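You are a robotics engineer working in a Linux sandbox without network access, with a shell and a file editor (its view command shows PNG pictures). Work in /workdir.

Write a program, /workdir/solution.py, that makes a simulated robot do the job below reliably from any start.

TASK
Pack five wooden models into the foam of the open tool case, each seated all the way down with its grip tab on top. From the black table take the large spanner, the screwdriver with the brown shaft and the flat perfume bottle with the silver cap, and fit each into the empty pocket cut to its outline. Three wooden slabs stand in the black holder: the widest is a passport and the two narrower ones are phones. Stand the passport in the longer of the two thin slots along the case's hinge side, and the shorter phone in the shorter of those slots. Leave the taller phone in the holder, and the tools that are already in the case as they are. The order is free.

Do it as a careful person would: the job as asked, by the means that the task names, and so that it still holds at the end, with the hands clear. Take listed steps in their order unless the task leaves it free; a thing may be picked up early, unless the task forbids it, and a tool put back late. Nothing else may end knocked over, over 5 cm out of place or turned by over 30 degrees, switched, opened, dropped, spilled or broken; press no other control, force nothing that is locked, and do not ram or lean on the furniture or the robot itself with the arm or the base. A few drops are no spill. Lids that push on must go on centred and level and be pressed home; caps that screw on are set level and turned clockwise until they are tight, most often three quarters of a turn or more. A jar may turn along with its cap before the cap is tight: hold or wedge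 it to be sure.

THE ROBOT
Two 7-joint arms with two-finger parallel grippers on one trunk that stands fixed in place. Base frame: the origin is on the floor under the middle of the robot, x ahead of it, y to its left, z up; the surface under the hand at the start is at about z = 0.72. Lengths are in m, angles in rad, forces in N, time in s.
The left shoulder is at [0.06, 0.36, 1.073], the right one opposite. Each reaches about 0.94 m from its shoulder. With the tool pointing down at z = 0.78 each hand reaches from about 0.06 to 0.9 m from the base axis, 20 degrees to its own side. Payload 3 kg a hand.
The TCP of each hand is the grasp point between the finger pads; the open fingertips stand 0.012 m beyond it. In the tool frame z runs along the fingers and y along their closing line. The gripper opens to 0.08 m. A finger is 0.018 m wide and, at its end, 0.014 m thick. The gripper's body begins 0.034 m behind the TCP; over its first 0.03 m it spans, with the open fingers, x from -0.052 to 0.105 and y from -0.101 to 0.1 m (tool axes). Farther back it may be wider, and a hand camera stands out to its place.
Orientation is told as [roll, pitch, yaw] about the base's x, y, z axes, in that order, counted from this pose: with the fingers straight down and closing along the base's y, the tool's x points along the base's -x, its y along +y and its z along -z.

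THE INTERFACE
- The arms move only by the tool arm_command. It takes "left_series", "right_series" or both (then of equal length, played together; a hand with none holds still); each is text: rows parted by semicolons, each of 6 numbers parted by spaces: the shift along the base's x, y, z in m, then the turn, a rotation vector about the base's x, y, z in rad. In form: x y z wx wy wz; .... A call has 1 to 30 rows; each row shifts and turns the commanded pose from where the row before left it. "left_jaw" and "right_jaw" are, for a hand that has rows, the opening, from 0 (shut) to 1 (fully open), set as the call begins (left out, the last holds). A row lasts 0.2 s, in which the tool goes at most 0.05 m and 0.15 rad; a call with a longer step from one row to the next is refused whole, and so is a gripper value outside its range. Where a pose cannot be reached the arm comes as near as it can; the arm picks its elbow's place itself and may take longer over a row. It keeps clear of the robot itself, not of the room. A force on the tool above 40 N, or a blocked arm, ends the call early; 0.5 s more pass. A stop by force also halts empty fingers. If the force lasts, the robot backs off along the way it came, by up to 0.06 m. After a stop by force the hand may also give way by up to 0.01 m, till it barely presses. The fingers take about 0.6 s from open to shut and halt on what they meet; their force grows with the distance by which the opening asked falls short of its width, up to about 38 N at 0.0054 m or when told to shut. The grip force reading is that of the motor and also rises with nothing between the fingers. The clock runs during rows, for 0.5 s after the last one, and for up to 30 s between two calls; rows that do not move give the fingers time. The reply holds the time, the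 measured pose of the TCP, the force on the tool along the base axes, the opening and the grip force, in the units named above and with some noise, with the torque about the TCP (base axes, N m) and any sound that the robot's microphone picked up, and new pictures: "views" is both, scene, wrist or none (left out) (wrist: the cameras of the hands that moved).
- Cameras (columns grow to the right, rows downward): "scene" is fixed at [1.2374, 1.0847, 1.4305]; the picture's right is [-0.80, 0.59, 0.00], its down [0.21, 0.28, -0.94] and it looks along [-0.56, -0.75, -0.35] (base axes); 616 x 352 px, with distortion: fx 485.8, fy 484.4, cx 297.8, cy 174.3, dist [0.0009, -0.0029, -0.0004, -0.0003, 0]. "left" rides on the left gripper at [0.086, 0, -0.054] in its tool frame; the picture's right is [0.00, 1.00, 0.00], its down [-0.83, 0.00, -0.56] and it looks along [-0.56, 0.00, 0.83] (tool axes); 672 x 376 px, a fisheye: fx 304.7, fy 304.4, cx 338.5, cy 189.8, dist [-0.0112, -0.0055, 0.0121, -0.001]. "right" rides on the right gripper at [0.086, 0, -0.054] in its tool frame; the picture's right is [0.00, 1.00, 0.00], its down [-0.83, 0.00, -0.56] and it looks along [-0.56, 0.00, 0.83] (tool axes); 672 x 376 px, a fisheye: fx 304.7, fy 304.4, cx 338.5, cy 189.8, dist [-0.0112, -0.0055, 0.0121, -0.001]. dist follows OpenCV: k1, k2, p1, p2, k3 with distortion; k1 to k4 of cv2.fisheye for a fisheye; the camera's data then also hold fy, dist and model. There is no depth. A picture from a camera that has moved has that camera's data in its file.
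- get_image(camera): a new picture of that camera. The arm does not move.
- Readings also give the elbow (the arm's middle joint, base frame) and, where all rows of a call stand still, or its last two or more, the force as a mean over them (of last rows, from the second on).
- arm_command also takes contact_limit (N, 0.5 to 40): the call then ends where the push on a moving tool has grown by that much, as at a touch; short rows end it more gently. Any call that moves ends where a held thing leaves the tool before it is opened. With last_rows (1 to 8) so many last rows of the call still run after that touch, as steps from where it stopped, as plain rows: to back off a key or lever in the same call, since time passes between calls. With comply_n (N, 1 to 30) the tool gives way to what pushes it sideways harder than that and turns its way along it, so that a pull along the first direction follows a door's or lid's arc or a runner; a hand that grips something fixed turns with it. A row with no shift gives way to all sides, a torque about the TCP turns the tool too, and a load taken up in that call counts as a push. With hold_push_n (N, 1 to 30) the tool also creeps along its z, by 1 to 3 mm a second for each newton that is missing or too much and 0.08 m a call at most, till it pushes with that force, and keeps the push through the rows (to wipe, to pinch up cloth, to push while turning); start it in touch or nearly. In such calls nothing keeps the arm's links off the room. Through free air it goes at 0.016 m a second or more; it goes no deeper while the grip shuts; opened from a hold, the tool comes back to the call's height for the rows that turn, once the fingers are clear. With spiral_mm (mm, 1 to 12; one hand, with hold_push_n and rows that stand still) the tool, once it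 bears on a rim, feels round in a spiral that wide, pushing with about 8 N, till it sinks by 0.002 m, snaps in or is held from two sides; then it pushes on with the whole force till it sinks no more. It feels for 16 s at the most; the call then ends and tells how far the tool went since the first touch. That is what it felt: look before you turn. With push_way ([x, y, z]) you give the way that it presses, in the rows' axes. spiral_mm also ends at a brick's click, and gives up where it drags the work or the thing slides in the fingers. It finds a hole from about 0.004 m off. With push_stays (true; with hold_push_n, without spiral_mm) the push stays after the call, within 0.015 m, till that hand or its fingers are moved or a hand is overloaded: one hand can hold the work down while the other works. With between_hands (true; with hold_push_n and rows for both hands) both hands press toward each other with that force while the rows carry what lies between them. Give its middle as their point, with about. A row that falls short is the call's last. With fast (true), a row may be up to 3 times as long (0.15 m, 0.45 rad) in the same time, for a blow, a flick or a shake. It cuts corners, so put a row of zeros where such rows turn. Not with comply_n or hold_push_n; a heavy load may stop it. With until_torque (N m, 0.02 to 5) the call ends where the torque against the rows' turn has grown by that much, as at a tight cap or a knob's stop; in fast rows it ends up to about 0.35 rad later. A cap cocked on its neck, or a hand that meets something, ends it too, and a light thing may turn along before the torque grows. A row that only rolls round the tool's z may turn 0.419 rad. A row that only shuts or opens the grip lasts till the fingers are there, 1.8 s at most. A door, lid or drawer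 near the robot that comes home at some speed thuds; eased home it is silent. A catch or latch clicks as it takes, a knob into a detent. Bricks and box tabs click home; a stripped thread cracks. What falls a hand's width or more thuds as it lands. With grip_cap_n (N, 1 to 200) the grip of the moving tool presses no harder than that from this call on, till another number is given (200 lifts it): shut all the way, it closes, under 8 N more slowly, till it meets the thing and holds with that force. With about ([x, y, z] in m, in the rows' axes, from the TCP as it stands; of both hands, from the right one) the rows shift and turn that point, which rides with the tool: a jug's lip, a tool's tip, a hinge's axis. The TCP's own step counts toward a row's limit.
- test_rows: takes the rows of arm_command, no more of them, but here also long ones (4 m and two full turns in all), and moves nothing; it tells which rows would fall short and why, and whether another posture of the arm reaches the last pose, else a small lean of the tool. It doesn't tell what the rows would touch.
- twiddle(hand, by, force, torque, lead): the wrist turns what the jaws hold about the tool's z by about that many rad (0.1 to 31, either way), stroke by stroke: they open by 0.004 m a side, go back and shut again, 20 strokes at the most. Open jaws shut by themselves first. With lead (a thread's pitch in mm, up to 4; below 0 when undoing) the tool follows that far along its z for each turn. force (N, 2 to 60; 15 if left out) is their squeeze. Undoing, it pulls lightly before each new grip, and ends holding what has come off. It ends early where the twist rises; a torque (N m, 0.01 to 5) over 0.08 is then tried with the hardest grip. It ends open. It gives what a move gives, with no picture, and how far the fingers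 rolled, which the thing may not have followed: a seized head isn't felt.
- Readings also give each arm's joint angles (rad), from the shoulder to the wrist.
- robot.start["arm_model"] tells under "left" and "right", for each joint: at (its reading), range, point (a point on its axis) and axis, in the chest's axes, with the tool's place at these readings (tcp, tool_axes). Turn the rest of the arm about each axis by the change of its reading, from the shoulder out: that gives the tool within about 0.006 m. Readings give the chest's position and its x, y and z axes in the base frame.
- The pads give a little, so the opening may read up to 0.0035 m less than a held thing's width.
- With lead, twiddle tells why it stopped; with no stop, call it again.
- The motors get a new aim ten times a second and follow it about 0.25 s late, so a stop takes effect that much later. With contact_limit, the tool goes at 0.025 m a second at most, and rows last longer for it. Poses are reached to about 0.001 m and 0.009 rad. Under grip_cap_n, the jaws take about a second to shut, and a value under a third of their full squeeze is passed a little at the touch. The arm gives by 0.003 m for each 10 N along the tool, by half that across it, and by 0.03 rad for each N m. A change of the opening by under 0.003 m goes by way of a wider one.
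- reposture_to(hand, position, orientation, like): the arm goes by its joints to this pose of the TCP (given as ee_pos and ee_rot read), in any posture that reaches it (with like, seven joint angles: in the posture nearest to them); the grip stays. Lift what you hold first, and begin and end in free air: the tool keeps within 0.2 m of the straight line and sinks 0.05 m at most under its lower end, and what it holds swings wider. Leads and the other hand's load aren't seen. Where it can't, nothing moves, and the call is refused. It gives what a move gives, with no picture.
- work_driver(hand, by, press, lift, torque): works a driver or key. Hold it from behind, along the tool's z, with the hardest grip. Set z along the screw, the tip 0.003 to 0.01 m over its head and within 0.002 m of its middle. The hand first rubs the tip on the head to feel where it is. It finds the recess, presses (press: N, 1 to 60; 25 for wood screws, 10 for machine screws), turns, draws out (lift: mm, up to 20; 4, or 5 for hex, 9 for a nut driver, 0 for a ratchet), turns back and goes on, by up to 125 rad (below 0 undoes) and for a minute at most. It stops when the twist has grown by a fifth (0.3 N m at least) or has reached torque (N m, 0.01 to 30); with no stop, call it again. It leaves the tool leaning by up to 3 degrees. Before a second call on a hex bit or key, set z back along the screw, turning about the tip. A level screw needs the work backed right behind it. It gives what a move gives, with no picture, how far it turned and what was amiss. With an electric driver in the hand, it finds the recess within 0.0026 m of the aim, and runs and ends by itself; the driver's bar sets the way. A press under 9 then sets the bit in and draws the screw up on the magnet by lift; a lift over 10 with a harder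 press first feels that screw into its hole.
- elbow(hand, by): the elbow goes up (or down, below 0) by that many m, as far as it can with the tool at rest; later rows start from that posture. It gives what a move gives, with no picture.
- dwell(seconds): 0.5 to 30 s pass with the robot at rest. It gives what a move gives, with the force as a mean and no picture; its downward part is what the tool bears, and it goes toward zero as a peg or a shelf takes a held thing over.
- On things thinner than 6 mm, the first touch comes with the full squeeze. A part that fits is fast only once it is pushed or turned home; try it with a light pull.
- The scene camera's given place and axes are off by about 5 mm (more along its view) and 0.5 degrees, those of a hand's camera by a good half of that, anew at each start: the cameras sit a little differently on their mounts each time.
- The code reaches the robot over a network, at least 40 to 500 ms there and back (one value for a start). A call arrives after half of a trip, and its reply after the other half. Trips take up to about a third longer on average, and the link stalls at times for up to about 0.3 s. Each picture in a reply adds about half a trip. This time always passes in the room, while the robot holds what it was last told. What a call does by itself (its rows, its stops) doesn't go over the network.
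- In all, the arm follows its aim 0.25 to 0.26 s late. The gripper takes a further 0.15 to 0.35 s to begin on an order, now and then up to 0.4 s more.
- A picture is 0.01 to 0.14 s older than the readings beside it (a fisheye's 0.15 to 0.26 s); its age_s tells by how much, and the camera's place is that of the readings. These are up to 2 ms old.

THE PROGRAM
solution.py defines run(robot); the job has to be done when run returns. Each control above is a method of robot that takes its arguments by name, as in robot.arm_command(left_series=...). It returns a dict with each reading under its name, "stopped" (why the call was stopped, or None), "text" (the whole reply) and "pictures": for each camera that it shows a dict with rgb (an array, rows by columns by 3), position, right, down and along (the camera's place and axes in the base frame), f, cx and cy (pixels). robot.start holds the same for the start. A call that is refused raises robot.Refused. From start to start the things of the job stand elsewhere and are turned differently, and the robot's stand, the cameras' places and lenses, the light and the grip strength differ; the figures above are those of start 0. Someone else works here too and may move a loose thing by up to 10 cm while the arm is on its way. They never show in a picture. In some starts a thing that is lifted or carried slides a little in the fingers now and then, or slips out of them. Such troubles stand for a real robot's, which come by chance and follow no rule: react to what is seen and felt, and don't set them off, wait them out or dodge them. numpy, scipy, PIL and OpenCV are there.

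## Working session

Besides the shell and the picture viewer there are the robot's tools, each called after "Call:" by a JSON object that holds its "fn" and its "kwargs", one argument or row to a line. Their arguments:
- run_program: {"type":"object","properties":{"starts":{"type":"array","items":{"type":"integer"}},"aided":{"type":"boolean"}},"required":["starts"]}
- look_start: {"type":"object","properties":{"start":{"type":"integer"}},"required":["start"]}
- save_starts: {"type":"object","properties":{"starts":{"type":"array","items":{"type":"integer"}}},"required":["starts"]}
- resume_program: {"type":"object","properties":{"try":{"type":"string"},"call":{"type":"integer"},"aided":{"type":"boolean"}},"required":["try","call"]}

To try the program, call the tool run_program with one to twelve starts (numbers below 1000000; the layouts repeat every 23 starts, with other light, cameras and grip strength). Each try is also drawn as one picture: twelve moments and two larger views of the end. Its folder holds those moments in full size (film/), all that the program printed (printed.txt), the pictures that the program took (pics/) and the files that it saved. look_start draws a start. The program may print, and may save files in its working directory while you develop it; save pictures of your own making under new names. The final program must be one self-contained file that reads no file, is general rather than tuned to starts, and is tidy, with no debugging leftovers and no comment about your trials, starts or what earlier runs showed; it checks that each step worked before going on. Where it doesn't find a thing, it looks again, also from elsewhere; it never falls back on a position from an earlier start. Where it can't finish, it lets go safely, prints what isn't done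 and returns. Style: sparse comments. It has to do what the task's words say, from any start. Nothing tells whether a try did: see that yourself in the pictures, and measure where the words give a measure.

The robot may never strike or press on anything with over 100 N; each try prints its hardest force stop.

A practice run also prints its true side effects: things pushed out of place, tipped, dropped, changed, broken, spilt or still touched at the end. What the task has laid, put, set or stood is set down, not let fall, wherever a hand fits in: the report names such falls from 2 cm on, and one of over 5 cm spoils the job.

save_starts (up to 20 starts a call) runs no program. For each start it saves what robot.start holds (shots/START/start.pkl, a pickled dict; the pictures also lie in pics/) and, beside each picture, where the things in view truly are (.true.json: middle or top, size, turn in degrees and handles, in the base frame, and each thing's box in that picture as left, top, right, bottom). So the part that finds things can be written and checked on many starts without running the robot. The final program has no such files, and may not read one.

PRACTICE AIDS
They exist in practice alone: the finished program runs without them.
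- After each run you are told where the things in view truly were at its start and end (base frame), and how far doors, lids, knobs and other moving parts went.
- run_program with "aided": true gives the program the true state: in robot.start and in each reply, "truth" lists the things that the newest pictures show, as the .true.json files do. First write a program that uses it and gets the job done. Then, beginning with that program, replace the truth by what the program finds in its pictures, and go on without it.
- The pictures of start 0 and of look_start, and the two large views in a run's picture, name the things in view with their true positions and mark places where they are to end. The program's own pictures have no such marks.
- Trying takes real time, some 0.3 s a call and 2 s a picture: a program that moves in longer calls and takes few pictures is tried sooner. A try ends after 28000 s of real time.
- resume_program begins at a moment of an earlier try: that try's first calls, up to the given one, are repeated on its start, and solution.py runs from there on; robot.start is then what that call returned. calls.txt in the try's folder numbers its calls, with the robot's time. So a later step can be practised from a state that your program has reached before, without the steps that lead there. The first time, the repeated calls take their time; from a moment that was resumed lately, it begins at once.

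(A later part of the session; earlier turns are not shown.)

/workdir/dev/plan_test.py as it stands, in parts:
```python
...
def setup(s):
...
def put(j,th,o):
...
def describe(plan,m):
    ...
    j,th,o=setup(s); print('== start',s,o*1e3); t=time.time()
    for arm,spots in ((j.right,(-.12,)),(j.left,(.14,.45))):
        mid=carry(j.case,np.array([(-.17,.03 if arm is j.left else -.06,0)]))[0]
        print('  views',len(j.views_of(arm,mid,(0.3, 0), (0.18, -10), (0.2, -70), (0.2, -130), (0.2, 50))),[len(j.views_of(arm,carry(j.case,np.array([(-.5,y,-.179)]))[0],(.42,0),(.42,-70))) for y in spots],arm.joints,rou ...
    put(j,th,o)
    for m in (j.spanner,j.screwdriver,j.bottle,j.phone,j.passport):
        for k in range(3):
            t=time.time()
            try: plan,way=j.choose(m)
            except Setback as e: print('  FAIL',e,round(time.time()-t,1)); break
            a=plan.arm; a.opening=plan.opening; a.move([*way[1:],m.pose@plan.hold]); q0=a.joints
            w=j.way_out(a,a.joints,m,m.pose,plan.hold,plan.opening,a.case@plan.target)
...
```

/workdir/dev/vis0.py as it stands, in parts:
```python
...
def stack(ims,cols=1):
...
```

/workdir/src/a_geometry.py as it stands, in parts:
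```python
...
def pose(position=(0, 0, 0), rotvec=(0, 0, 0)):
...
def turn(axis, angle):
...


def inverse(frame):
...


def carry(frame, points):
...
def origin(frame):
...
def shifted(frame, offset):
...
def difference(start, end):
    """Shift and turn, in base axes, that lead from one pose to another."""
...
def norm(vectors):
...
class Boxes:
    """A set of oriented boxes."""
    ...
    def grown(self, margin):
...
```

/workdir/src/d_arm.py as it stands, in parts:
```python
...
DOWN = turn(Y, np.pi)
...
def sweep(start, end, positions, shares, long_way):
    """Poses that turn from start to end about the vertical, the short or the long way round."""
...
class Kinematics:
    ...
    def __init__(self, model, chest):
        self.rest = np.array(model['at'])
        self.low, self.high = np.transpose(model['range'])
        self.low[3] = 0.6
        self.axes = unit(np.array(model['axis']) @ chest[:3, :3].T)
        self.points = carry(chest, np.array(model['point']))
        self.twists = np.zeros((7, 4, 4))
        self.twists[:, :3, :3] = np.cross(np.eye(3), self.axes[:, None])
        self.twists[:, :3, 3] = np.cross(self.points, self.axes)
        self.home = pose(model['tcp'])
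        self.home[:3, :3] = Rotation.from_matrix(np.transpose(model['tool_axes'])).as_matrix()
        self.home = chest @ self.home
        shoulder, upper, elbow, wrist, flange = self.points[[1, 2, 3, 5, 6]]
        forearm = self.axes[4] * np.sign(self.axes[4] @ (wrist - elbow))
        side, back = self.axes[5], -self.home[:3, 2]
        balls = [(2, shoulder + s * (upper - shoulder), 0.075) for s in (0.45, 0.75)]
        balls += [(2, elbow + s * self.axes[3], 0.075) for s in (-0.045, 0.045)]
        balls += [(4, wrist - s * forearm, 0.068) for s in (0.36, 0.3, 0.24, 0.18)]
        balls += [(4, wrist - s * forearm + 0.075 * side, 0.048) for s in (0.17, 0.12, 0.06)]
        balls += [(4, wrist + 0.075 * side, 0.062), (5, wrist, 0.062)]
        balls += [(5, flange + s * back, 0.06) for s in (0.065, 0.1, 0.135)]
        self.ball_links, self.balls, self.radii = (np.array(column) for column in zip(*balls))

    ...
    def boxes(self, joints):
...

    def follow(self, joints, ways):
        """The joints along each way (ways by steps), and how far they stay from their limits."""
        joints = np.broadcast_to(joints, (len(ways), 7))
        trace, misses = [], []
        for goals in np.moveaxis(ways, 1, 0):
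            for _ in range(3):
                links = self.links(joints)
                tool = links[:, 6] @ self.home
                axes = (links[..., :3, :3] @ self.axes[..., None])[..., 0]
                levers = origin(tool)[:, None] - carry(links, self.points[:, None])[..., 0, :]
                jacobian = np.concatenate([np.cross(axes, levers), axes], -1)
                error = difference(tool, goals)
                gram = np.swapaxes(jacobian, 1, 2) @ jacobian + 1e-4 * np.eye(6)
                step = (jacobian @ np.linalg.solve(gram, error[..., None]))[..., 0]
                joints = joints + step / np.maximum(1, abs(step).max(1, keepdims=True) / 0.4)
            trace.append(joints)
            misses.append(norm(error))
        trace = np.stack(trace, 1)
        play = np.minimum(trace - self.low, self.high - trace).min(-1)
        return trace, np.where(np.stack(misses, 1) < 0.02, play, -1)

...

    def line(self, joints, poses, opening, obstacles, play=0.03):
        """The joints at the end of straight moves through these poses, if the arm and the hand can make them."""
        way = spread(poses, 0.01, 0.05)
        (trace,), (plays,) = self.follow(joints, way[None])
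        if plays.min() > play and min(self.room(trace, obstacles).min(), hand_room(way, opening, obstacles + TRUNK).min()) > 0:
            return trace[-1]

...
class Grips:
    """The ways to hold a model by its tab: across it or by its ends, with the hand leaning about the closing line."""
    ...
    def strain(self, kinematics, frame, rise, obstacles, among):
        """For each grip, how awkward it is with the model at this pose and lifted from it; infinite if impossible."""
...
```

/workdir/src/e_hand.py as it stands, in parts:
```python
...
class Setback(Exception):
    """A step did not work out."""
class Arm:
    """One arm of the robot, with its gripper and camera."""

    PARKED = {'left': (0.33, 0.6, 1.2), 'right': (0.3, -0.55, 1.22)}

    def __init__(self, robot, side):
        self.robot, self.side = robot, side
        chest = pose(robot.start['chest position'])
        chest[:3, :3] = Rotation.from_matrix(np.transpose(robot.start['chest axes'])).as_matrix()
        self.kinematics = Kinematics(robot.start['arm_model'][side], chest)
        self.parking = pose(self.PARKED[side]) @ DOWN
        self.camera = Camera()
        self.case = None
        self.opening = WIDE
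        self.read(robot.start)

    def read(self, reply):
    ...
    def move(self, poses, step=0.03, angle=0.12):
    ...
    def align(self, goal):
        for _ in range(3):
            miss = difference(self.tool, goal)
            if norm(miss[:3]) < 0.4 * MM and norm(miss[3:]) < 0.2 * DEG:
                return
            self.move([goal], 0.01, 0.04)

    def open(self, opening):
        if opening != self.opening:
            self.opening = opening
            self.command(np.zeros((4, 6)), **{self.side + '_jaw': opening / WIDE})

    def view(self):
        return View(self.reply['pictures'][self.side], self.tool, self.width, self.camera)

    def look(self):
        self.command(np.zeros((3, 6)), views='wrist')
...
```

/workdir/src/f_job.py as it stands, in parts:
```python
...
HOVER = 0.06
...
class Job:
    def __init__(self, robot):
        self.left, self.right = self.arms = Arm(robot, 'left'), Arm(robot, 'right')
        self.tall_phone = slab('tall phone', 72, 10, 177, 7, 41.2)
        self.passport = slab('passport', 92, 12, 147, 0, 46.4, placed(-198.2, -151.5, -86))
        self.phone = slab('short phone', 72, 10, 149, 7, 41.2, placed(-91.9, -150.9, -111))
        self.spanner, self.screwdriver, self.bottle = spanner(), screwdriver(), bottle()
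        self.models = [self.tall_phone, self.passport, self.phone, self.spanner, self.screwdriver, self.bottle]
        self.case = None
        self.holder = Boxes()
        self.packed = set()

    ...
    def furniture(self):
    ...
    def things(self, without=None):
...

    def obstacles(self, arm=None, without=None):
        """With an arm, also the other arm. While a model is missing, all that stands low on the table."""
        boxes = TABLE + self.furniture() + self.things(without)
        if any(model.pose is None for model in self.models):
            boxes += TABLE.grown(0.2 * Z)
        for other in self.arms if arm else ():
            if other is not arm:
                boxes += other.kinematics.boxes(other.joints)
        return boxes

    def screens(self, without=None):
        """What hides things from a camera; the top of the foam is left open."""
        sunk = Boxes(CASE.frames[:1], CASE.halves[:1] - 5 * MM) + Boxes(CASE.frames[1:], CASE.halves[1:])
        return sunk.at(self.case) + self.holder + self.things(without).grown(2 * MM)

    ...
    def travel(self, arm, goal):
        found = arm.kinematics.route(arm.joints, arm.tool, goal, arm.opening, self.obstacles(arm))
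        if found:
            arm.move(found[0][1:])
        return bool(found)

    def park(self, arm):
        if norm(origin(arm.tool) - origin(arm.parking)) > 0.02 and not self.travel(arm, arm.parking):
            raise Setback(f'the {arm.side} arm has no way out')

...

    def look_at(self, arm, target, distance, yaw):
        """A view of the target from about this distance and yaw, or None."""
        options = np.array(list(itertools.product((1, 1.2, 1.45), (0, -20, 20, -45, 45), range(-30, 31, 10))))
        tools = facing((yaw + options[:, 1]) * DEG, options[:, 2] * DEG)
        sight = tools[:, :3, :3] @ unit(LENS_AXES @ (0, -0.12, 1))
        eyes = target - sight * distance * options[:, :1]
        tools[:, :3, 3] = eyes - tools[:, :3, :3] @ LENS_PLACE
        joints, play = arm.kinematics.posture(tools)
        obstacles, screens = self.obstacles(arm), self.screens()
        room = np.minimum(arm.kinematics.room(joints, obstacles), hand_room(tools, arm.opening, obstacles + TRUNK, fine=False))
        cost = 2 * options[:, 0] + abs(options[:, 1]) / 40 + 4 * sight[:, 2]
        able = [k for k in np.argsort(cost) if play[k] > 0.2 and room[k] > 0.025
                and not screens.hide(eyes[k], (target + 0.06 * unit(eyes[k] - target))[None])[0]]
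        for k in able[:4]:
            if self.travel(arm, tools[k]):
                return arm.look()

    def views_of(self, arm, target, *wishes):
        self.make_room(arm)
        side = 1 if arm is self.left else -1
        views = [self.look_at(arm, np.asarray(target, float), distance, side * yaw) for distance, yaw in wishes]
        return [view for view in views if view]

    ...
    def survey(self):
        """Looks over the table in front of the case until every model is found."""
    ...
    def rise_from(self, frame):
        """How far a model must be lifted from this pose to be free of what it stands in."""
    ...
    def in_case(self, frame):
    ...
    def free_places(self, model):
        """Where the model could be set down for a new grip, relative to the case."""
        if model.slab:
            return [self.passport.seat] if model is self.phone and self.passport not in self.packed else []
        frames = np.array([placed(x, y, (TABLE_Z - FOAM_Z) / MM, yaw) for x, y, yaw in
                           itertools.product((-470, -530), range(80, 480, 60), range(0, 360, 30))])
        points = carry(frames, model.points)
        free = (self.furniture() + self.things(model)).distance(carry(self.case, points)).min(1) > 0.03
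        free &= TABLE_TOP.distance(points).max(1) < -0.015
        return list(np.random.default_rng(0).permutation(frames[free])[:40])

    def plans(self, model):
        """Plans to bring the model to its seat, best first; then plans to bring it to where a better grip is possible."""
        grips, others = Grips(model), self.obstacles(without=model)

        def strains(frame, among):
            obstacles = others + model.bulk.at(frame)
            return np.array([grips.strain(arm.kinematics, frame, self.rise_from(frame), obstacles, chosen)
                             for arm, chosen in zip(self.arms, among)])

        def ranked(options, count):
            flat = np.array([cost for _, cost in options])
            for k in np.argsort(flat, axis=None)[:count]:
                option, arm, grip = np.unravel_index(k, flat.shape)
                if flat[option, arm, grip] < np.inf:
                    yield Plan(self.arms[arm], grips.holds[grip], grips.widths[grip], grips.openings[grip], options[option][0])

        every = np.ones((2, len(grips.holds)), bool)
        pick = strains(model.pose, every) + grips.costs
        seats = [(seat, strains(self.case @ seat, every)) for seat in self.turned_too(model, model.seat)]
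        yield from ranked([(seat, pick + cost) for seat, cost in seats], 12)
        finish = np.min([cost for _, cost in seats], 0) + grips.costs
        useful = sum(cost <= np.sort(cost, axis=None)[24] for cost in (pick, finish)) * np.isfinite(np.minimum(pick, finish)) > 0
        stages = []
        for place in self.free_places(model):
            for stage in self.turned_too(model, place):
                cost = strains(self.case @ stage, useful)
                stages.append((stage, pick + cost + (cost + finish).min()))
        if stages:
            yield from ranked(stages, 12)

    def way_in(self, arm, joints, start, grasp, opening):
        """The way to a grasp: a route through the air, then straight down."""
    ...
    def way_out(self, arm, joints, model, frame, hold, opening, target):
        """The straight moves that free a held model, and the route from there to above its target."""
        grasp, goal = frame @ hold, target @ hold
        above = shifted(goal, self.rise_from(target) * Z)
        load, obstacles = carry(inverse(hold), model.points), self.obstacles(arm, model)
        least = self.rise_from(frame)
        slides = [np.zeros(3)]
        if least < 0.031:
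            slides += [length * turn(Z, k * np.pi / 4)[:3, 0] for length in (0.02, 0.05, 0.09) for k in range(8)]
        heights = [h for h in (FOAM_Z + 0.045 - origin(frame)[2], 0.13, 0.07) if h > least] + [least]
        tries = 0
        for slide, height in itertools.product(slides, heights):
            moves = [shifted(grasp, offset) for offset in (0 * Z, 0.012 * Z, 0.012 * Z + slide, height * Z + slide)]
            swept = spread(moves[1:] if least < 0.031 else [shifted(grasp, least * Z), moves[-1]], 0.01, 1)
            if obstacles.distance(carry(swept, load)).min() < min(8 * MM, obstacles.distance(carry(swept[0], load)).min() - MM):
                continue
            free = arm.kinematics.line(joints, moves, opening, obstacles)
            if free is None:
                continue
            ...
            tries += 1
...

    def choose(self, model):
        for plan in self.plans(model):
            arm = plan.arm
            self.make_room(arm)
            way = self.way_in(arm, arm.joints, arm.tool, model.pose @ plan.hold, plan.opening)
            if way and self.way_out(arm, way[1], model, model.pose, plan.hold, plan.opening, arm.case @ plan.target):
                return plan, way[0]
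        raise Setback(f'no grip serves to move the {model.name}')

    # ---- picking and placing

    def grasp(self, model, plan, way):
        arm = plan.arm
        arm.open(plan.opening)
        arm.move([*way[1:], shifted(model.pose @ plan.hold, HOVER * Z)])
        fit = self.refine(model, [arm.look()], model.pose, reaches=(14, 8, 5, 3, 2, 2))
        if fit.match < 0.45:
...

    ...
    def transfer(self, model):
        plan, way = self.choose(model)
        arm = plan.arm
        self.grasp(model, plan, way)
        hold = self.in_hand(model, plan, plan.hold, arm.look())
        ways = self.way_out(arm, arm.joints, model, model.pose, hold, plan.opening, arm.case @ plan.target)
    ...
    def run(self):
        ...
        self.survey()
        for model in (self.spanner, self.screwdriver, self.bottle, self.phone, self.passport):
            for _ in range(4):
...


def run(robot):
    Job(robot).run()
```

```bash
cd /workdir && python - <<'EOF'
s=open('src/d_arm.py').read()
a=s.index("        balls += [(4, wrist - s * forearm, 0.068)"); b=s.index("        self.ball_links")
s=s[:a]+'''        balls += [(4, wrist - s * forearm, 0.064) for s in (0.38, 0.33, 0.28, 0.23)]
        balls += [(4, wrist - s * forearm + t * side, r) for s, t, r in
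                  ((0.18, 0.04, 0.056), (0.13, 0.075, 0.042), (0.095, 0.085, 0.04), (0.055, 0.09, 0.042), (0, 0.08, 0.055))]
        balls += [(5, wrist + s * side, 0.055) for s in (0, 0.04)]
        balls += [(5, flange + s * back, 0.05) for s in (0.06, 0.09, 0.12, 0.148)]
'''+s[b:]
s=s.replace("play = np.minimum(trace - self.low, self.high - trace).min(-1)","play = np.minimum(trace - self.low, (self.high - trace) * (1, 1, 1, 2, 1, 1, 1)).min(-1)")
open('src/d_arm.py','w').write(s)
EOF
cd dev; cat > t12.py <<'EOF'
from plan_test import *
seen=set()
for s in range(23):
    j,th,o=setup(s); key=tuple((o*20).round())
    if key in seen: continue
    seen.add(key); put(j,th,o); m=j.phone; g=Grips(m); print('==',s,o*1e3)
    def cost(T,ob):
        return [np.array([g.strain(a.kinematics,F,j.rise_from(F),ob+m.bulk.at(F),np.ones(len(g.holds),bool)) for a in j.arms]) for F in T]
    both=lambda T:[T,T@turn(Z,np.pi)]
    def best(name,A,B):
        c=np.array([a+b+g.costs for a in A for b in B]); k=np.unravel_index(c.argmin(),c.shape)
        print('   ',name,np.isfinite(c).sum(),c.min().round(2),describe(Plan(j.arms[k[1]],g.holds[k[2]],g.widths[k[2]],0,m.seat),m) if c.min()<99 else '')
    ob=j.obstacles(without=m); pick=cost([m.pose],ob); seat=cost(both(j.case@m.seat),ob); slot=cost(both(j.case@j.passport.seat),ob)
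    best('direct      ',pick,seat); best('pick->slot  ',pick,slot); best('slot->seat  ',slot,seat)
    old=j.passport.pose; j.passport.pose=j.case@j.passport.seat; ob=j.obstacles(without=m)
    pick=cost([m.pose],ob); seat=cost(both(j.case@m.seat),ob); hol=cost(both(old),ob)
    best('pick->holder',pick,hol); best('holder->seat',hol,seat)
EOF
export OMP_NUM_THREADS=1 OPENBLAS_NUM_THREADS=1; python t12.py
```

```text
== 0 [0. 0. 0.]
    direct       0 inf 
    pick->slot   18 3.93 right ENDS yaw 90 tilt 15 at [ 0.  2. -2.] -> seat
    slot->seat   154 1.11 right side yaw 180 tilt 10 at [-1.  0. -3.] -> seat
    pick->holder 90 1.9 left ENDS yaw 90 tilt 20 at [ 0.  2. -2.] -> seat
    holder->seat 120 0.67 right side yaw 0 tilt 10 at [ 1.  0. -3.] -> seat
== 1 [ -50. -100.    0.]
    direct       0 inf 
    pick->slot   0 inf 
    slot->seat   390 0.94 right side yaw 180 tilt -0 at [ 0. -0. -4.] -> seat
    pick->holder 70 1.9 left ENDS yaw 90 tilt 20 at [ 0.  2. -2.] -> seat
    holder->seat 336 0.99 right side yaw 0 tilt 20 at [ 2.  0. -2.] -> seat
== 3 [-50.   0.   0.]
    direct       0 inf 
    pick->slot   4 4.79 left ENDS yaw 90 tilt 45 at [ 0.  7. -1.] -> seat
    slot->seat   270 0.94 right side yaw 180 tilt -0 at [ 0. -0. -4.] -> seat
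    pick->holder 62 1.9 left ENDS yaw 90 tilt 20 at [ 0.  2. -2.] -> seat
    holder->seat 236 0.71 right side yaw 0 tilt -0 at [-0.  0. -4.] -> seat
== 5 [  0. -50.   0.]
    direct       1 5.43 right ENDS yaw 90 tilt 10 at [ 0.  1. -3.] -> seat
    pick->slot   14 4.57 right ENDS yaw 90 tilt 10 at [ 0.  1. -3.] -> seat
    slot->seat   196 1.11 right side yaw 180 tilt 10 at [-1.  0. -3.] -> seat
    pick->holder 84 1.9 left ENDS yaw 90 tilt 20 at [ 0.  2. -2.] -> seat
    holder->seat 158 0.67 right side yaw 0 tilt 10 at [ 1.  0. -3.] -> seat
== 7 [   0. -100.    0.]
    direct       1 5.87 right ENDS yaw 90 tilt 5 at [ 0.  0. -3.] -> seat
    pick->slot   10 4.88 right ENDS yaw 90 tilt 5 at [0. 1. 1.] -> seat
    slot->seat   210 1.11 right side yaw 180 tilt 10 at [-1.  0. -3.] -> seat
    pick->holder 80 1.9 left ENDS yaw 90 tilt 20 at [ 0.  2. -2.] -> seat
    holder->seat 182 0.67 right side yaw 0 tilt 10 at [ 1.  0. -3.] -> seat
== 11 [  50. -100.    0.]
    direct       0 inf 
    pick->slot   27 3.14 right ENDS yaw 90 tilt 20 at [ 0.  2. -2.] -> seat
    slot->seat   58 1.48 right side yaw 180 tilt 20 at [-2.  0. -2.] -> seat
    pick->holder 87 2.44 left ENDS yaw 270 tilt -25 at [ 0.  3. -1.] -> seat
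    holder->seat 80 0.99 right side yaw 180 tilt 20 at [-2.  0. -2.] -> seat
== 15 [50.  0.  0.]
    direct       0 inf 
    pick->slot   26 2.65 right ENDS yaw 90 tilt 20 at [ 0.  2. -2.] -> seat
    slot->seat   34 1.73 right side yaw 180 tilt 20 at [-2.  0. -2.] -> seat
    pick->holder 111 1.9 left ENDS yaw 90 tilt 20 at [ 0.  2. -2.] -> seat
    holder->seat 64 1.24 right side yaw 180 tilt 20 at [-2.  0. -2.] -> seat
== 21 [-50. -50.   0.]
    direct       0 inf 
    pick->slot   0 inf 
    slot->seat   382 0.94 right side yaw 180 tilt -0 at [ 0. -0. -4.] -> seat
    pick->holder 66 1.9 left ENDS yaw 90 tilt 20 at [ 0.  2. -2.] -> seat
    holder->seat 328 0.67 right side yaw 0 tilt 10 at [ 1.  0. -3.] -> seat
```

```bash
cd /workdir && python - <<'EOF'
s=open('src/d_arm.py').read()
a=s.index("    def follow(self"); b=s.index("    def line(self")
s=s[:a]+'''    def follow(self, joints, ways, upright=False):
        """The joints along each way (ways by steps), and how far they stay from their limits."""
        joints = np.broadcast_to(joints, (len(ways), 7))
        free = np.arange(7) != 2 if upright else np.ones(7)
        trace, misses = [], []
        for goals in np.moveaxis(ways, 1, 0):
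            joints = joints * free
            for _ in range(3):
                links = self.links(joints)
                tool = links[:, 6] @ self.home
                axes = (links[..., :3, :3] @ self.axes[..., None])[..., 0] * free[:, None]
                levers = origin(tool)[:, None] - carry(links, self.points[:, None])[..., 0, :]
                jacobian = np.concatenate([np.cross(axes, levers), axes], -1)
                error = difference(tool, goals)
                gram = np.swapaxes(jacobian, 1, 2) @ jacobian + 1e-4 * np.eye(6)
                step = (jacobian @ np.linalg.solve(gram, error[..., None]))[..., 0]
                joints = joints + step / np.maximum(1, abs(step).max(1, keepdims=True) / 0.4)
            trace.append(joints)
            misses.append(norm(error))
        trace = np.stack(trace, 1)
        play = np.minimum(trace - self.low, (self.high - trace) * (1, 1, 1, 2, 1, 1, 1)).min(-1)
        return trace, np.where(np.stack(misses, 1) < 0.02, play, -1)

    def posture(self, tools):
        """The joints that reach each pose with the elbow up, and their play."""
        shares = np.linspace(0, 1, 9)[1:]
        both = np.concatenate([tools, tools])
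        positions = origin(self.home) + shares[:, None] * (origin(both) - origin(self.home))[:, None]
        ways = sweep(self.home, both, positions, shares, np.arange(len(both)) >= len(tools))
        trace, play = self.follow(self.rest, ways, upright=True)
        best = play[:, -1].reshape(2, -1).argmax(0) * len(tools) + np.arange(len(tools))
        return trace[best, -1], play[best, -1]

'''+s[b:]
open('src/d_arm.py','w').write(s)

s=open('src/e_hand.py').read()
s=s.replace("""    PARKED = {'left': (0.33, 0.6, 1.2), 'right': (0.3, -0.55, 1.22)}

""","")
s=s.replace("""        self.parking = pose(self.PARKED[side]) @ DOWN
""","""        self.outward = 1 if side == 'left' else -1
        self.parking = pose((0.33, 0.56 * self.outward, 1.22)) @ DOWN
        self.ready = pose((0.41, 0.24 * self.outward, 1.2)) @ DOWN
        self.ready_joints = self.kinematics.posture(self.ready[None])[0][0]
""")
s=s.replace("""    def open(self, opening):""","""    def straighten(self):
        \"\"\"At the ready pose, brings back an elbow that has wandered.\"\"\"
        if abs(self.joints - self.ready_joints).max() > 0.15:
            self.read(self.robot.reposture_to(hand=self.side, position=origin(self.ready).tolist(), orientation=[0, 0, 0],
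                                              like=self.ready_joints.tolist()))

    def open(self, opening):""")
open('src/e_hand.py','w').write(s)

s=open('src/f_job.py').read()
a=s.index("    def obstacles(self"); b=s.index("    def screens(self")
s=s[:a]+'''    def obstacles(self, without=None):
        """While a model is missing, this takes in all that could stand on the table."""
        missing = any(model.pose is None for model in self.models)
        return TABLE.grown(0.2 * Z * missing) + self.furniture() + self.things(without) + self.idle_arm

'''+s[b:]
a=s.index("    def park(self"); b=s.index("    def look_at(self")
s=s[:a]+'''    def activate(self, arm):
        other = self.left if arm is self.right else self.right
        self.idle_arm = other.kinematics.boxes(other.joints)

    def go_to(self, arm, goal):
        self.activate(arm)
        if norm(difference(arm.tool, goal)) > 0.02 and not self.travel(arm, goal):
            raise Setback(f'the {arm.side} arm has no way out')

    def make_room(self, arm):
        other = self.left if arm is self.right else self.right
        self.go_to(other, other.parking)
        self.activate(arm)

'''+s[b:]
s=s.replace("self.obstacles(arm, model)","self.obstacles(model)").replace("self.obstacles(arm)","self.obstacles()")
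s=s.replace("""        side = 1 if arm is self.left else -1
""","").replace("side * yaw)","arm.outward * yaw)")
s=s.replace("        self.holder = Boxes()\n","        self.holder = self.idle_arm = Boxes()\n        self.vacated = []\n")
s=s.replace("""            return [self.passport.seat] if model is self.phone and self.passport not in self.packed else []
""","""            return self.vacated if model is self.phone else []
""")
s=s.replace("""        useful = sum(cost <= np.sort(cost, axis=None)[24] for cost in (pick, finish)) * np.isfinite(np.minimum(pick, finish)) > 0
""","""        useful = np.any([cost < min(np.sort(cost, axis=None)[40], 99) for cost in (pick, finish)], 0)
""")
a=s.index("    def choose(self"); b=s.index("    # ---- picking and placing")
s=s[:a]+'''    def choose(self, model):
        self.idle_arm = Boxes()
        for plan in self.plans(model):
            arm = plan.arm
            way = self.way_in(arm, arm.ready_joints, arm.ready, model.pose @ plan.hold, plan.opening)
            if way and self.way_out(arm, way[1], model, model.pose, plan.hold, plan.opening, arm.case @ plan.target):
                return plan
        raise Setback(f'no grip serves to move the {model.name}')

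'''+s[b:]
s=s.replace("""    def grasp(self, model, plan, way):
        arm = plan.arm
        arm.open(plan.opening)
        arm.move([*way[1:], shifted(model.pose @ plan.hold, HOVER * Z)])
""","""    def grasp(self, model, plan):
        arm = plan.arm
        self.make_room(arm)
        self.go_to(arm, arm.ready)
        arm.straighten()
        arm.open(plan.opening)
        way = self.way_in(arm, arm.joints, arm.tool, model.pose @ plan.hold, plan.opening)
        if not way:
            raise Setback(f'there is no way to the {model.name}')
        arm.move([*way[0][1:], shifted(model.pose @ plan.hold, HOVER * Z)])
""")
s=s.replace("""        plan, way = self.choose(model)
        arm = plan.arm
        self.grasp(model, plan, way)
""","""        plan = self.choose(model)
        arm = plan.arm
        self.grasp(model, plan)
        if model is self.passport and not self.in_case(model.pose):
            self.vacated = [inverse(self.case) @ model.pose]
""")
a=s.index("        for model in (self.spanner, self.screwdriver, self.bottle, self.phone, self.passport):"); b=s.index("def run(robot)")
s=s[:a]+'''        for _ in range(3):
            for model in (self.bottle, self.passport, self.phone, self.screwdriver, self.spanner):
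                try:
                    for _ in range(3):
                        if model not in self.packed:
                            if model.pose is None:
                                self.survey()
                            self.transfer(model)
                except Setback as setback:
                    print(setback)
        for arm in self.arms:
            self.go_to(arm, arm.parking)


'''+s[b:]
s=s.replace("pick = strains(model.pose, every) + grips.costs","stretch = [[norm(origin(model.pose) - arm.kinematics.points[0])] for arm in self.arms]\n        pick = strains(model.pose, every) + grips.costs + 2 * np.array(stretch)")
open('src/f_job.py','w').write(s)

s=open('dev/plan_test.py').read()
a=s.index("    for arm,spots"); b=s.index("    put(j,th,o)\n    for m")
s=s[:a]+s[b:]
s=s.replace("(j.spanner,j.screwdriver,j.bottle,j.phone,j.passport)","(j.bottle,j.passport,j.phone,j.screwdriver,j.spanner)")
s=s.replace("plan,way=j.choose(m)","plan=j.choose(m)")
s=s.replace("a=plan.arm; a.opening=plan.opening;","a=plan.arm; j.make_room(a); j.go_to(a,a.ready); a.joints=a.ready_joints; way=j.way_in(a,a.joints,a.tool,m.pose@plan.hold,plan.opening)[0]\n            if m is j.passport: j.vacated=[inverse(j.case)@m.pose]\n            a.opening=plan.opening;")
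s=s.replace("round(time.time()-t,1))\n            if np","'%.2f %.2f'%(q0[2],q0[3]),round(time.time()-t,1),flush=True)\n            if np")
open('dev/plan_test.py','w').write(s)
EOF
cd dev; export OMP_NUM_THREADS=1 OPENBLAS_NUM_THREADS=1; (python plan_test.py $(seq 0 11) > /tmp/a.txt 2>&1 & python plan_test.py $(seq 12 22) > /tmp/b.txt 2>&1; wait); cat /tmp/a.txt /tmp/b.txt | cut -c1-160
```

```text
== start 0 [0. 0. 0.]
   e bottle right side yaw 180 tilt 15 at [-11.   2.  -2.] -> seat exit [  0.   0. 254.] q3,4: 0.01 1.52 0.19 2.12 3.6
   passport right side yaw 0 tilt 5 at [ 0.  0. -3.] -> seat exit [  0.   0. 230.] q3,4: -0.33 1.77 -0.05 2.60 3.7
   rt phone left ENDS yaw 270 tilt -20 at [ 0.  2. -2.] -> STAGE (-505.0 -36.0 -185.0 | 0.00 0.00 90.00) exit [  0.   0. 230.] q3,4: 0.39 2.17 0.40 1.66 5.0
   rt phone right side yaw 0 tilt 10 at [ 1.  0. -3.] -> seat exit [  0.   0. 230.] q3,4: -0.18 1.32 -0.00 2.56 3.7
   ewdriver left side yaw 0 tilt 35 at [-58.   0.  -1.] -> seat exit [  0.   0. 254.] q3,4: 0.05 1.34 -0.05 2.84 3.8
    spanner left side yaw 180 tilt 20 at [-2.  0. -2.] -> seat exit [  0.   0. 254.] q3,4: 0.35 1.16 -0.04 2.60 3.3
== start 1 [ -50. -100.    0.]
   e bottle right side yaw 180 tilt 15 at [-11.   2.  -2.] -> seat exit [  0.   0. 254.] q3,4: -0.14 1.91 0.15 2.50 3.5
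   passport right side yaw 0 tilt 20 at [ 2.  0. -2.] -> seat exit [  0.   0. 230.] q3,4: -0.75 2.24 -0.04 2.79 3.5
   rt phone left ENDS yaw 270 tilt -20 at [ 0.  2. -2.] -> STAGE (-505.0 -36.0 -185.0 | 0.00 0.00 90.00) exit [  0.   0. 130.] q3,4: 0.44 1.92 0.42 1.23 4.5
   rt phone right side yaw 0 tilt 20 at [ 2.  0. -2.] -> seat exit [  0.   0. 230.] q3,4: -0.45 1.83 -0.04 2.79 3.8
   ewdriver left side yaw 0 tilt 35 at [-58.   0.  -1.] -> seat exit [  0.   0. 254.] q3,4: 0.10 1.31 -0.30 2.81 3.8
    spanner right ENDS yaw 90 tilt -0 at [-0. -0. -4.] -> seat exit [  0.   0. 254.] q3,4: 0.22 1.44 0.16 2.27 3.8
== start 2 [0. 0. 0.]
   e bottle right side yaw 180 tilt 15 at [-11.   2.  -2.] -> seat exit [  0.   0. 254.] q3,4: 0.01 1.52 0.19 2.12 3.9
   passport right side yaw 0 tilt 5 at [ 0.  0. -3.] -> seat exit [  0.   0. 230.] q3,4: -0.33 1.77 -0.05 2.60 3.7
   rt phone left ENDS yaw 270 tilt -20 at [ 0.  2. -2.] -> STAGE (-505.0 -36.0 -185.0 | 0.00 0.00 90.00) exit [  0.   0. 230.] q3,4: 0.39 2.17 0.40 1.66 8.7
   rt phone right side yaw 0 tilt 10 at [ 1.  0. -3.] -> seat exit [  0.   0. 230.] q3,4: -0.19 1.33 -0.00 2.56 3.7
   ewdriver left ENDS yaw 270 tilt 45 at [-62.  -9.   3.] -> seat exit [  0.   0. 254.] q3,4: -0.01 0.81 -0.53 2.69 3.7
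    spanner right side yaw 180 tilt 15 at [-2.  0. -2.] -> seat exit [  0.   0. 254.] q3,4: 0.14 1.20 0.14 1.93 3.8
== start 3 [-50.   0.   0.]
   e bottle left side yaw 0 tilt -15 at [-11.   2.  -2.] -> seat exit [  0.   0. 254.] q3,4: -0.32 1.23 -0.34 2.61 4.2
   passport right side yaw 0 tilt 5 at [ 0.  0. -3.] -> seat exit [  0.   0. 230.] q3,4: -0.47 1.98 -0.02 2.73 4.1
   rt phone left ENDS yaw 90 tilt 20 at [ 0.  2. -2.] -> STAGE (-505.0 -36.0 -185.0 | 0.00 0.00 90.00) exit [  0.   0. 230.] q3,4: 0.27 2.27 0.28 1.75 5.0
   rt phone right side yaw 0 tilt 5 at [ 0.  0. -3.] -> seat exit [  0.   0. 230.] q3,4: -0.35 1.51 -0.02 2.73 3.7
   ewdriver right side yaw 180 tilt -20 at [-60.  -0.  -2.] -> seat exit [  0.   0. 254.] q3,4: -0.02 1.01 0.34 1.84 3.6
    spanner left side yaw 0 tilt -10 at [-1.  0. -3.] -> seat exit [  0.   0. 254.] q3,4: -0.27 1.28 -0.05 2.57 3.9
== start 4 [ -50. -100.    0.]
   e bottle right side yaw 180 tilt 15 at [-11.   2.  -2.] -> seat exit [  0.   0. 254.] q3,4: -0.14 1.91 0.15 2.50 3.4
   passport right side yaw 0 tilt 20 at [ 2.  0. -2.] -> seat exit [  0.   0. 230.] q3,4: -0.75 2.24 -0.04 2.79 3.7
   rt phone left ENDS yaw 270 tilt -20 at [ 0.  2. -2.] -> STAGE (-505.0 -36.0 -185.0 | 0.00 0.00 90.00) exit [  0.   0. 130.] q3,4: 0.44 1.91 0.42 1.23 4.9
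   rt phone right side yaw 0 tilt 20 at [ 2.  0. -2.] -> seat exit [  0.   0. 230.] q3,4: -0.45 1.82 -0.04 2.79 3.7
   ewdriver right side yaw 180 tilt -10 at [-62.  -0.  -3.] -> seat exit [  0.   0. 254.] q3,4: 0.30 1.16 0.32 1.58 3.0
    spanner right ENDS yaw 90 tilt -10 at [-0. -1. -3.] -> seat exit [  0.   0. 254.] q3,4: 0.39 1.51 0.08 2.38 6.4
== start 5 [  0. -50.   0.]
   e bottle right side yaw 180 tilt 15 at [-11.   2.  -2.] -> seat exit [  0.   0. 254.] q3,4: -0.06 1.62 0.16 2.27 4.0
   passport right side yaw 0 tilt 5 at [ 0.  0. -3.] -> seat exit [  0.   0. 230.] q3,4: -0.44 1.80 -0.14 2.69 3.8
   rt phone left ENDS yaw 270 tilt -20 at [ 0.  2. -2.] -> STAGE (-505.0 -36.0 -185.0 | 0.00 0.00 90.00) exit [  0.   0. 230.] q3,4: 0.38 2.01 0.38 1.42 4.4
   rt phone right side yaw 0 tilt 10 at [ 1.  0. -3.] -> seat exit [  0.   0. 230.] q3,4: -0.28 1.37 -0.08 2.66 3.8
   ewdriver right side yaw 0 tilt 30 at [-59.   0.  -1.] -> seat exit [  0.   0. 254.] q3,4: 0.27 1.06 0.23 1.05 3.6
    spanner right side yaw 180 tilt 5 at [-0.  0. -3.] -> seat exit [  0.   0. 254.] q3,4: 0.06 1.11 0.13 1.94 3.5
== start 6 [  0. -50.   0.]
   e bottle right side yaw 180 tilt 15 at [-11.   2.  -2.] -> seat exit [  0.   0. 254.] q3,4: -0.06 1.62 0.16 2.27 3.0
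   passport right side yaw 0 tilt 5 at [ 0.  0. -3.] -> seat exit [  0.   0. 230.] q3,4: -0.44 1.80 -0.14 2.69 3.2
   rt phone left ENDS yaw 270 tilt -20 at [ 0.  2. -2.] -> STAGE (-505.0 -36.0 -185.0 | 0.00 0.00 90.00) exit [  0.   0. 230.] q3,4: 0.38 2.01 0.38 1.42 4.6
   rt phone right side yaw 0 tilt 10 at [ 1.  0. -3.] -> seat exit [  0.   0. 230.] q3,4: -0.28 1.37 -0.08 2.66 3.7
   ewdriver left side yaw 0 tilt 25 at [-59.   0.  -1.] -> seat exit [  0.   0. 130.] q3,4: 0.52 0.96 -0.05 2.21 3.5
    spanner right side yaw 180 tilt 5 at [-0.  0. -3.] -> seat exit [  0.   0. 254.] q3,4: 0.33 1.10 0.29 1.68 3.3
== start 7 [   0. -100.    0.]
   e bottle right side yaw 180 tilt 15 at [-11.   2.  -2.] -> seat exit [  0.   0. 254.] q3,4: -0.13 1.69 0.11 2.41 3.3
   passport right side yaw 0 tilt 5 at [ 0.  0. -3.] -> seat exit [  0.   0. 230.] q3,4: -0.55 1.82 -0.23 2.77 3.1
   rt phone left ENDS yaw 270 tilt -20 at [ 0.  2. -2.] -> STAGE (-505.0 -36.0 -185.0 | 0.00 0.00 90.00) exit [  0.   0. 130.] q3,4: 0.38 1.83 0.37 1.10 6.2
   rt phone right side yaw 0 tilt 10 at [ 1.  0. -3.] -> seat exit [  0.   0. 230.] q3,4: -0.37 1.39 -0.17 2.74 3.2
   ewdriver left side yaw 0 tilt 35 at [-58.   0.  -1.] -> seat exit [  0.   0. 254.] q3,4: 0.27 0.96 -0.26 2.27 3.5
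    spanner right side yaw 0 tilt -5 at [-0.  0. -3.] -> seat exit [  0.   0. 254.] q3,4: -0.16 1.25 0.23 1.68 3.1
== start 8 [ -50. -100.    0.]
   e bottle right side yaw 180 tilt 15 at [-11.   2.  -2.] -> seat exit [  0.   0. 254.] q3,4: -0.14 1.91 0.15 2.50 2.9
   passport right side yaw 0 tilt 20 at [ 2.  0. -2.] -> seat exit [  0.   0. 230.] q3,4: -0.74 2.24 -0.04 2.79 3.0
   rt phone left ENDS yaw 270 tilt -20 at [ 0.  2. -2.] -> STAGE (-505.0 -36.0 -185.0 | 0.00 0.00 90.00) exit [  0.   0. 130.] q3,4: 0.44 1.91 0.42 1.23 4.6
   rt phone right side yaw 0 tilt 20 at [ 2.  0. -2.] -> seat exit [  0.   0. 230.] q3,4: -0.45 1.82 -0.04 2.79 3.8
   ewdriver right side yaw 180 tilt -10 at [-62.  -0.  -3.] -> seat exit [  0.   0. 254.] q3,4: 0.22 1.16 0.29 1.29 3.0
    spanner right side yaw 180 tilt 10 at [-1.  0. -3.] -> seat exit [  0.   0. 254.] q3,4: 0.16 1.63 0.13 1.85 3.1
== start 9 [  0. -50.   0.]
   e bottle right side yaw 180 tilt 15 at [-11.   2.  -2.] -> seat exit [  0.   0. 254.] q3,4: -0.06 1.62 0.16 2.27 2.9
   passport right side yaw 0 tilt 5 at [ 0.  0. -3.] -> seat exit [  0.   0. 230.] q3,4: -0.44 1.80 -0.14 2.69 2.7
   rt phone left ENDS yaw 270 tilt -20 at [ 0.  2. -2.] -> STAGE (-505.0 -36.0 -185.0 | 0.00 0.00 90.00) exit [  0.   0. 230.] q3,4: 0.38 2.01 0.38 1.42 4.0
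   rt phone right side yaw 0 tilt 10 at [ 1.  0. -3.] -> seat exit [  0.   0. 230.] q3,4: -0.28 1.37 -0.08 2.66 2.8
   ewdriver left side yaw 0 tilt 30 at [-59.   0.  -1.] -> seat exit [  0.   0. 254.] q3,4: 0.24 1.10 -0.16 2.63 2.5
    spanner left side yaw 180 tilt 45 at [-25.   0.   3.] -> seat exit [-90.   0. 254.] q3,4: 0.58 1.36 0.38 2.22 5.5
== start 10 [   0. -100.    0.]
   e bottle right side yaw 180 tilt 15 at [-11.   2.  -2.] -> seat exit [  0.   0. 254.] q3,4: -0.13 1.69 0.11 2.41 2.3
   passport right side yaw 0 tilt 5 at [ 0.  0. -3.] -> seat exit [  0.   0. 230.] q3,4: -0.55 1.82 -0.23 2.77 2.4
   rt phone left ENDS yaw 270 tilt -20 at [ 0.  2. -2.] -> STAGE (-505.0 -36.0 -185.0 | 0.00 0.00 90.00) exit [  0.   0. 130.] q3,4: 0.38 1.83 0.37 1.10 6.4
   rt phone right side yaw 0 tilt 10 at [ 1.  0. -3.] -> seat exit [  0.   0. 230.] q3,4: -0.37 1.39 -0.17 2.74 2.8
   ewdriver right side yaw 0 tilt 25 at [-59.   0.  -1.] -> seat exit [  0.   0. 254.] q3,4: 0.56 1.12 0.37 1.36 2.9
    spanner right ENDS yaw 270 tilt -5 at [ 0.  0. -3.] -> seat exit [-14.  14. 254.] q3,4: -0.12 1.05 0.10 2.11 3.0
== start 11 [  50. -100.    0.]
   e bottle right side yaw 180 tilt 15 at [-11.   2.  -2.] -> seat exit [  0.   0. 254.] q3,4: -0.10 1.43 0.08 2.30 2.9
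   passport right side yaw 0 tilt 5 at [ 0.  0. -3.] -> seat exit [  0.   0. 230.] q3,4: -0.39 1.59 -0.23 2.63 3.3
   rt phone right ENDS yaw 270 tilt -15 at [ 0.  2. -2.] -> STAGE (-505.0 -36.0 -185.0 | 0.00 0.00 90.00) exit [  0.   0. 230.] q3,4: 0.19 2.79 -0.23 2.90 3.5
   rt phone right side yaw 0 tilt 20 at [ 2.  0. -2.] -> seat exit [  0.   0. 230.] q3,4: -0.16 1.30 -0.09 2.53 2.7
   ewdriver left side yaw 0 tilt 45 at [-39.   0.   3.] -> seat exit [  0.   0. 254.] q3,4: 0.35 0.81 -0.03 2.01 4.1
    spanner right side yaw 180 tilt 15 at [-2.  0. -2.] -> seat exit [  0.   0. 254.] q3,4: 0.37 1.13 0.24 1.32 2.6
== start 12 [ -50. -100.    0.]
   e bottle right side yaw 180 tilt 15 at [-11.   2.  -2.] -> seat exit [  0.   0. 254.] q3,4: -0.14 1.91 0.15 2.50 3.8
   passport right side yaw 0 tilt 20 at [ 2.  0. -2.] -> seat exit [  0.   0. 230.] q3,4: -0.74 2.24 -0.04 2.79 3.7
   rt phone left ENDS yaw 270 tilt -20 at [ 0.  2. -2.] -> STAGE (-505.0 -36.0 -185.0 | 0.00 0.00 90.00) exit [  0.   0. 130.] q3,4: 0.44 1.91 0.42 1.23 4.8
   rt phone right side yaw 0 tilt 20 at [ 2.  0. -2.] -> seat exit [  0.   0. 230.] q3,4: -0.45 1.82 -0.04 2.79 3.9
   ewdriver right side yaw 180 tilt -10 at [-62.  -0.  -3.] -> seat exit [  0.   0. 254.] q3,4: -0.43 1.16 0.21 1.65 3.4
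  FAIL no grip serves to move the large spanner 5.6
== start 13 [ -50. -100.    0.]
   e bottle right side yaw 180 tilt 15 at [-11.   2.  -2.] -> seat exit [  0.   0. 254.] q3,4: -0.14 1.91 0.15 2.50 3.5
   passport right side yaw 0 tilt 20 at [ 2.  0. -2.] -> seat exit [  0.   0. 230.] q3,4: -0.74 2.24 -0.04 2.79 3.8
   rt phone left ENDS yaw 270 tilt -20 at [ 0.  2. -2.] -> STAGE (-505.0 -36.0 -185.0 | 0.00 0.00 90.00) exit [  0.   0. 130.] q3,4: 0.44 1.91 0.42 1.23 4.8
   rt phone right side yaw 0 tilt 20 at [ 2.  0. -2.] -> seat exit [  0.   0. 230.] q3,4: -0.45 1.82 -0.04 2.79 3.8
   ewdriver left side yaw 0 tilt 25 at [-59.   0.  -1.] -> seat exit [  0.   0. 254.] q3,4: -0.06 1.17 -0.53 2.67 4.0
  FAIL no grip serves to move the large spanner 7.3
== start 14 [  50. -100.    0.]
   e bottle right side yaw 180 tilt 15 at [-11.   2.  -2.] -> seat exit [  0.   0. 254.] q3,4: -0.10 1.43 0.08 2.30 3.5
   passport right side yaw 0 tilt 5 at [ 0.  0. -3.] -> seat exit [  0.   0. 230.] q3,4: -0.39 1.59 -0.23 2.63 3.2
   rt phone right ENDS yaw 270 tilt -15 at [ 0.  2. -2.] -> STAGE (-505.0 -36.0 -185.0 | 0.00 0.00 90.00) exit [  0.   0. 230.] q3,4: 0.19 2.79 -0.23 2.90 3.4
   rt phone right side yaw 0 tilt 20 at [ 2.  0. -2.] -> seat exit [  0.   0. 230.] q3,4: -0.16 1.30 -0.09 2.53 3.6
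   ewdriver left side yaw 0 tilt 45 at [-39.   0.   3.] -> seat exit [  0.   0. 254.] q3,4: 0.26 0.81 -0.17 2.33 3.9
    spanner left side yaw 0 tilt 20 at [ 2.  0. -2.] -> STAGE (-470.0 320.0 -209.0 | 0.00 0.00 60.00) exit [  0.   0. 254.] q3,4: -0.15 2.30 -0.39 2.33 23.1
    spanner right side yaw 0 tilt -15 at [-2.  0. -2.] -> seat exit [  0.   0. 254.] q3,4: -0.02 1.15 0.17 1.90 3.5
== start 15 [50.  0.  0.]
   e bottle right side yaw 180 tilt 15 at [-11.   2.  -2.] -> seat exit [  0.   0. 254.] q3,4: 0.01 1.23 0.17 2.01 3.4
   passport right side yaw 0 tilt 5 at [ 0.  0. -3.] -> seat exit [  0.   0. 230.] q3,4: -0.20 1.53 -0.06 2.47 3.4
   rt phone right ENDS yaw 90 tilt 15 at [ 0.  2. -2.] -> STAGE (-505.0 -36.0 -185.0 | 0.00 0.00 90.00) exit [  0.   0. 230.] q3,4: -0.42 2.63 -0.66 2.82 4.5
   rt phone right side yaw 0 tilt 20 at [ 2.  0. -2.] -> seat exit [  0.   0. 230.] q3,4: -0.01 1.22 0.03 2.34 3.7
   ewdriver left side yaw 0 tilt 35 at [-58.   0.  -1.] -> seat exit [  0.   0. 254.] q3,4: 0.36 0.96 -0.07 2.16 3.4
    spanner left side yaw 180 tilt 30 at [-4.  0. -1.] -> seat exit [  0.   0. 254.] q3,4: 0.08 1.01 -0.10 2.66 3.4
== start 16 [ -50. -100.    0.]
   e bottle right side yaw 180 tilt 15 at [-11.   2.  -2.] -> seat exit [  0.   0. 254.] q3,4: -0.14 1.91 0.15 2.50 3.6
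   passport right side yaw 0 tilt 20 at [ 2.  0. -2.] -> seat exit [  0.   0. 230.] q3,4: -0.74 2.24 -0.04 2.79 4.3
   rt phone left ENDS yaw 270 tilt -20 at [ 0.  2. -2.] -> STAGE (-505.0 -36.0 -185.0 | 0.00 0.00 90.00) exit [  0.   0. 130.] q3,4: 0.44 1.92 0.42 1.23 5.4
   rt phone right side yaw 0 tilt 20 at [ 2.  0. -2.] -> seat exit [  0.   0. 230.] q3,4: -0.45 1.82 -0.04 2.79 3.8
   ewdriver left side yaw 0 tilt 25 at [-59.   0.  -1.] -> seat exit [  0.   0. 254.] q3,4: 0.25 1.16 -0.15 2.60 4.0
    spanner right side yaw 0 tilt -0 at [-0.  0. -4.] -> seat exit [  0.   0. 254.] q3,4: -0.14 1.44 0.07 2.33 6.4
== start 17 [ -50. -100.    0.]
   e bottle right side yaw 180 tilt 15 at [-11.   2.  -2.] -> seat exit [  0.   0. 254.] q3,4: -0.14 1.91 0.15 2.50 3.4
   passport right side yaw 0 tilt 20 at [ 2.  0. -2.] -> seat exit [  0.   0. 230.] q3,4: -0.75 2.24 -0.04 2.79 3.5
   rt phone left ENDS yaw 270 tilt -20 at [ 0.  2. -2.] -> STAGE (-505.0 -36.0 -185.0 | 0.00 0.00 90.00) exit [  0.   0. 130.] q3,4: 0.44 1.92 0.42 1.23 4.7
   rt phone right side yaw 0 tilt 20 at [ 2.  0. -2.] -> seat exit [  0.   0. 230.] q3,4: -0.45 1.82 -0.04 2.79 3.6
   ewdriver left side yaw 0 tilt 25 at [-59.   0.  -1.] -> seat exit [  0.   0. 254.] q3,4: 0.33 1.15 -0.07 2.61 3.9
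    spanner right side yaw 0 tilt -0 at [-0.  0. -4.] -> seat exit [  0.   0. 254.] q3,4: -0.02 1.44 0.24 2.15 3.4
== start 18 [  0. -50.   0.]
   e bottle right side yaw 180 tilt 15 at [-11.   2.  -2.] -> seat exit [  0.   0. 254.] q3,4: -0.06 1.62 0.16 2.27 3.2
   passport right side yaw 0 tilt 5 at [ 0.  0. -3.] -> seat exit [  0.   0. 230.] q3,4: -0.44 1.81 -0.14 2.69 3.1
   rt phone left ENDS yaw 270 tilt -20 at [ 0.  2. -2.] -> STAGE (-505.0 -36.0 -185.0 | 0.00 0.00 90.00) exit [  0.   0. 230.] q3,4: 0.38 2.01 0.39 1.42 4.3
   rt phone right side yaw 0 tilt 10 at [ 1.  0. -3.] -> seat exit [  0.   0. 230.] q3,4: -0.28 1.37 -0.08 2.66 3.7
   ewdriver right side yaw 0 tilt 30 at [-59.   0.  -1.] -> seat exit [  0.   0. 254.] q3,4: 0.23 1.06 0.16 1.35 3.3
    spanner left ENDS yaw 90 tilt 45 at [ 0.  7. -1.] -> seat exit [-14.  14. 254.] q3,4: -0.20 0.96 0.03 2.19 5.1
== start 19 [-50.   0.   0.]
   e bottle left side yaw 0 tilt -15 at [-11.   2.  -2.] -> seat exit [  0.   0. 254.] q3,4: -0.32 1.23 -0.34 2.61 3.6
   passport right side yaw 0 tilt 5 at [ 0.  0. -3.] -> seat exit [  0.   0. 230.] q3,4: -0.47 1.98 -0.02 2.73 3.0
   rt phone left ENDS yaw 90 tilt 20 at [ 0.  2. -2.] -> STAGE (-505.0 -36.0 -185.0 | 0.00 0.00 90.00) exit [  0.   0. 230.] q3,4: 0.27 2.27 0.28 1.75 3.6
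   rt phone right side yaw 0 tilt 5 at [ 0.  0. -3.] -> seat exit [  0.   0. 230.] q3,4: -0.35 1.51 -0.02 2.73 3.2
Traceback (most recent call last):
  File "/workdir/dev/plan_test.py", line 32, in <module>
    a=plan.arm; j.make_room(a); j.go_to(a,a.ready); a.joints=a.ready_joints; way=j.way_in(a,a.joints,a.tool,m.pose@plan.hold,plan.opening)[0]
                ~~~~~~~~~~~^^^
  File "/workdir/src/f_job.py", line 61, in make_room
    self.go_to(other, other.parking)
    ~~~~~~~~~~^^^^^^^^^^^^^^^^^^^^^^
  File "/workdir/src/f_job.py", line 57, in go_to
    raise Setback(f'the {arm.side} arm has no way out')
lib.Setback: the right arm has no way out
```

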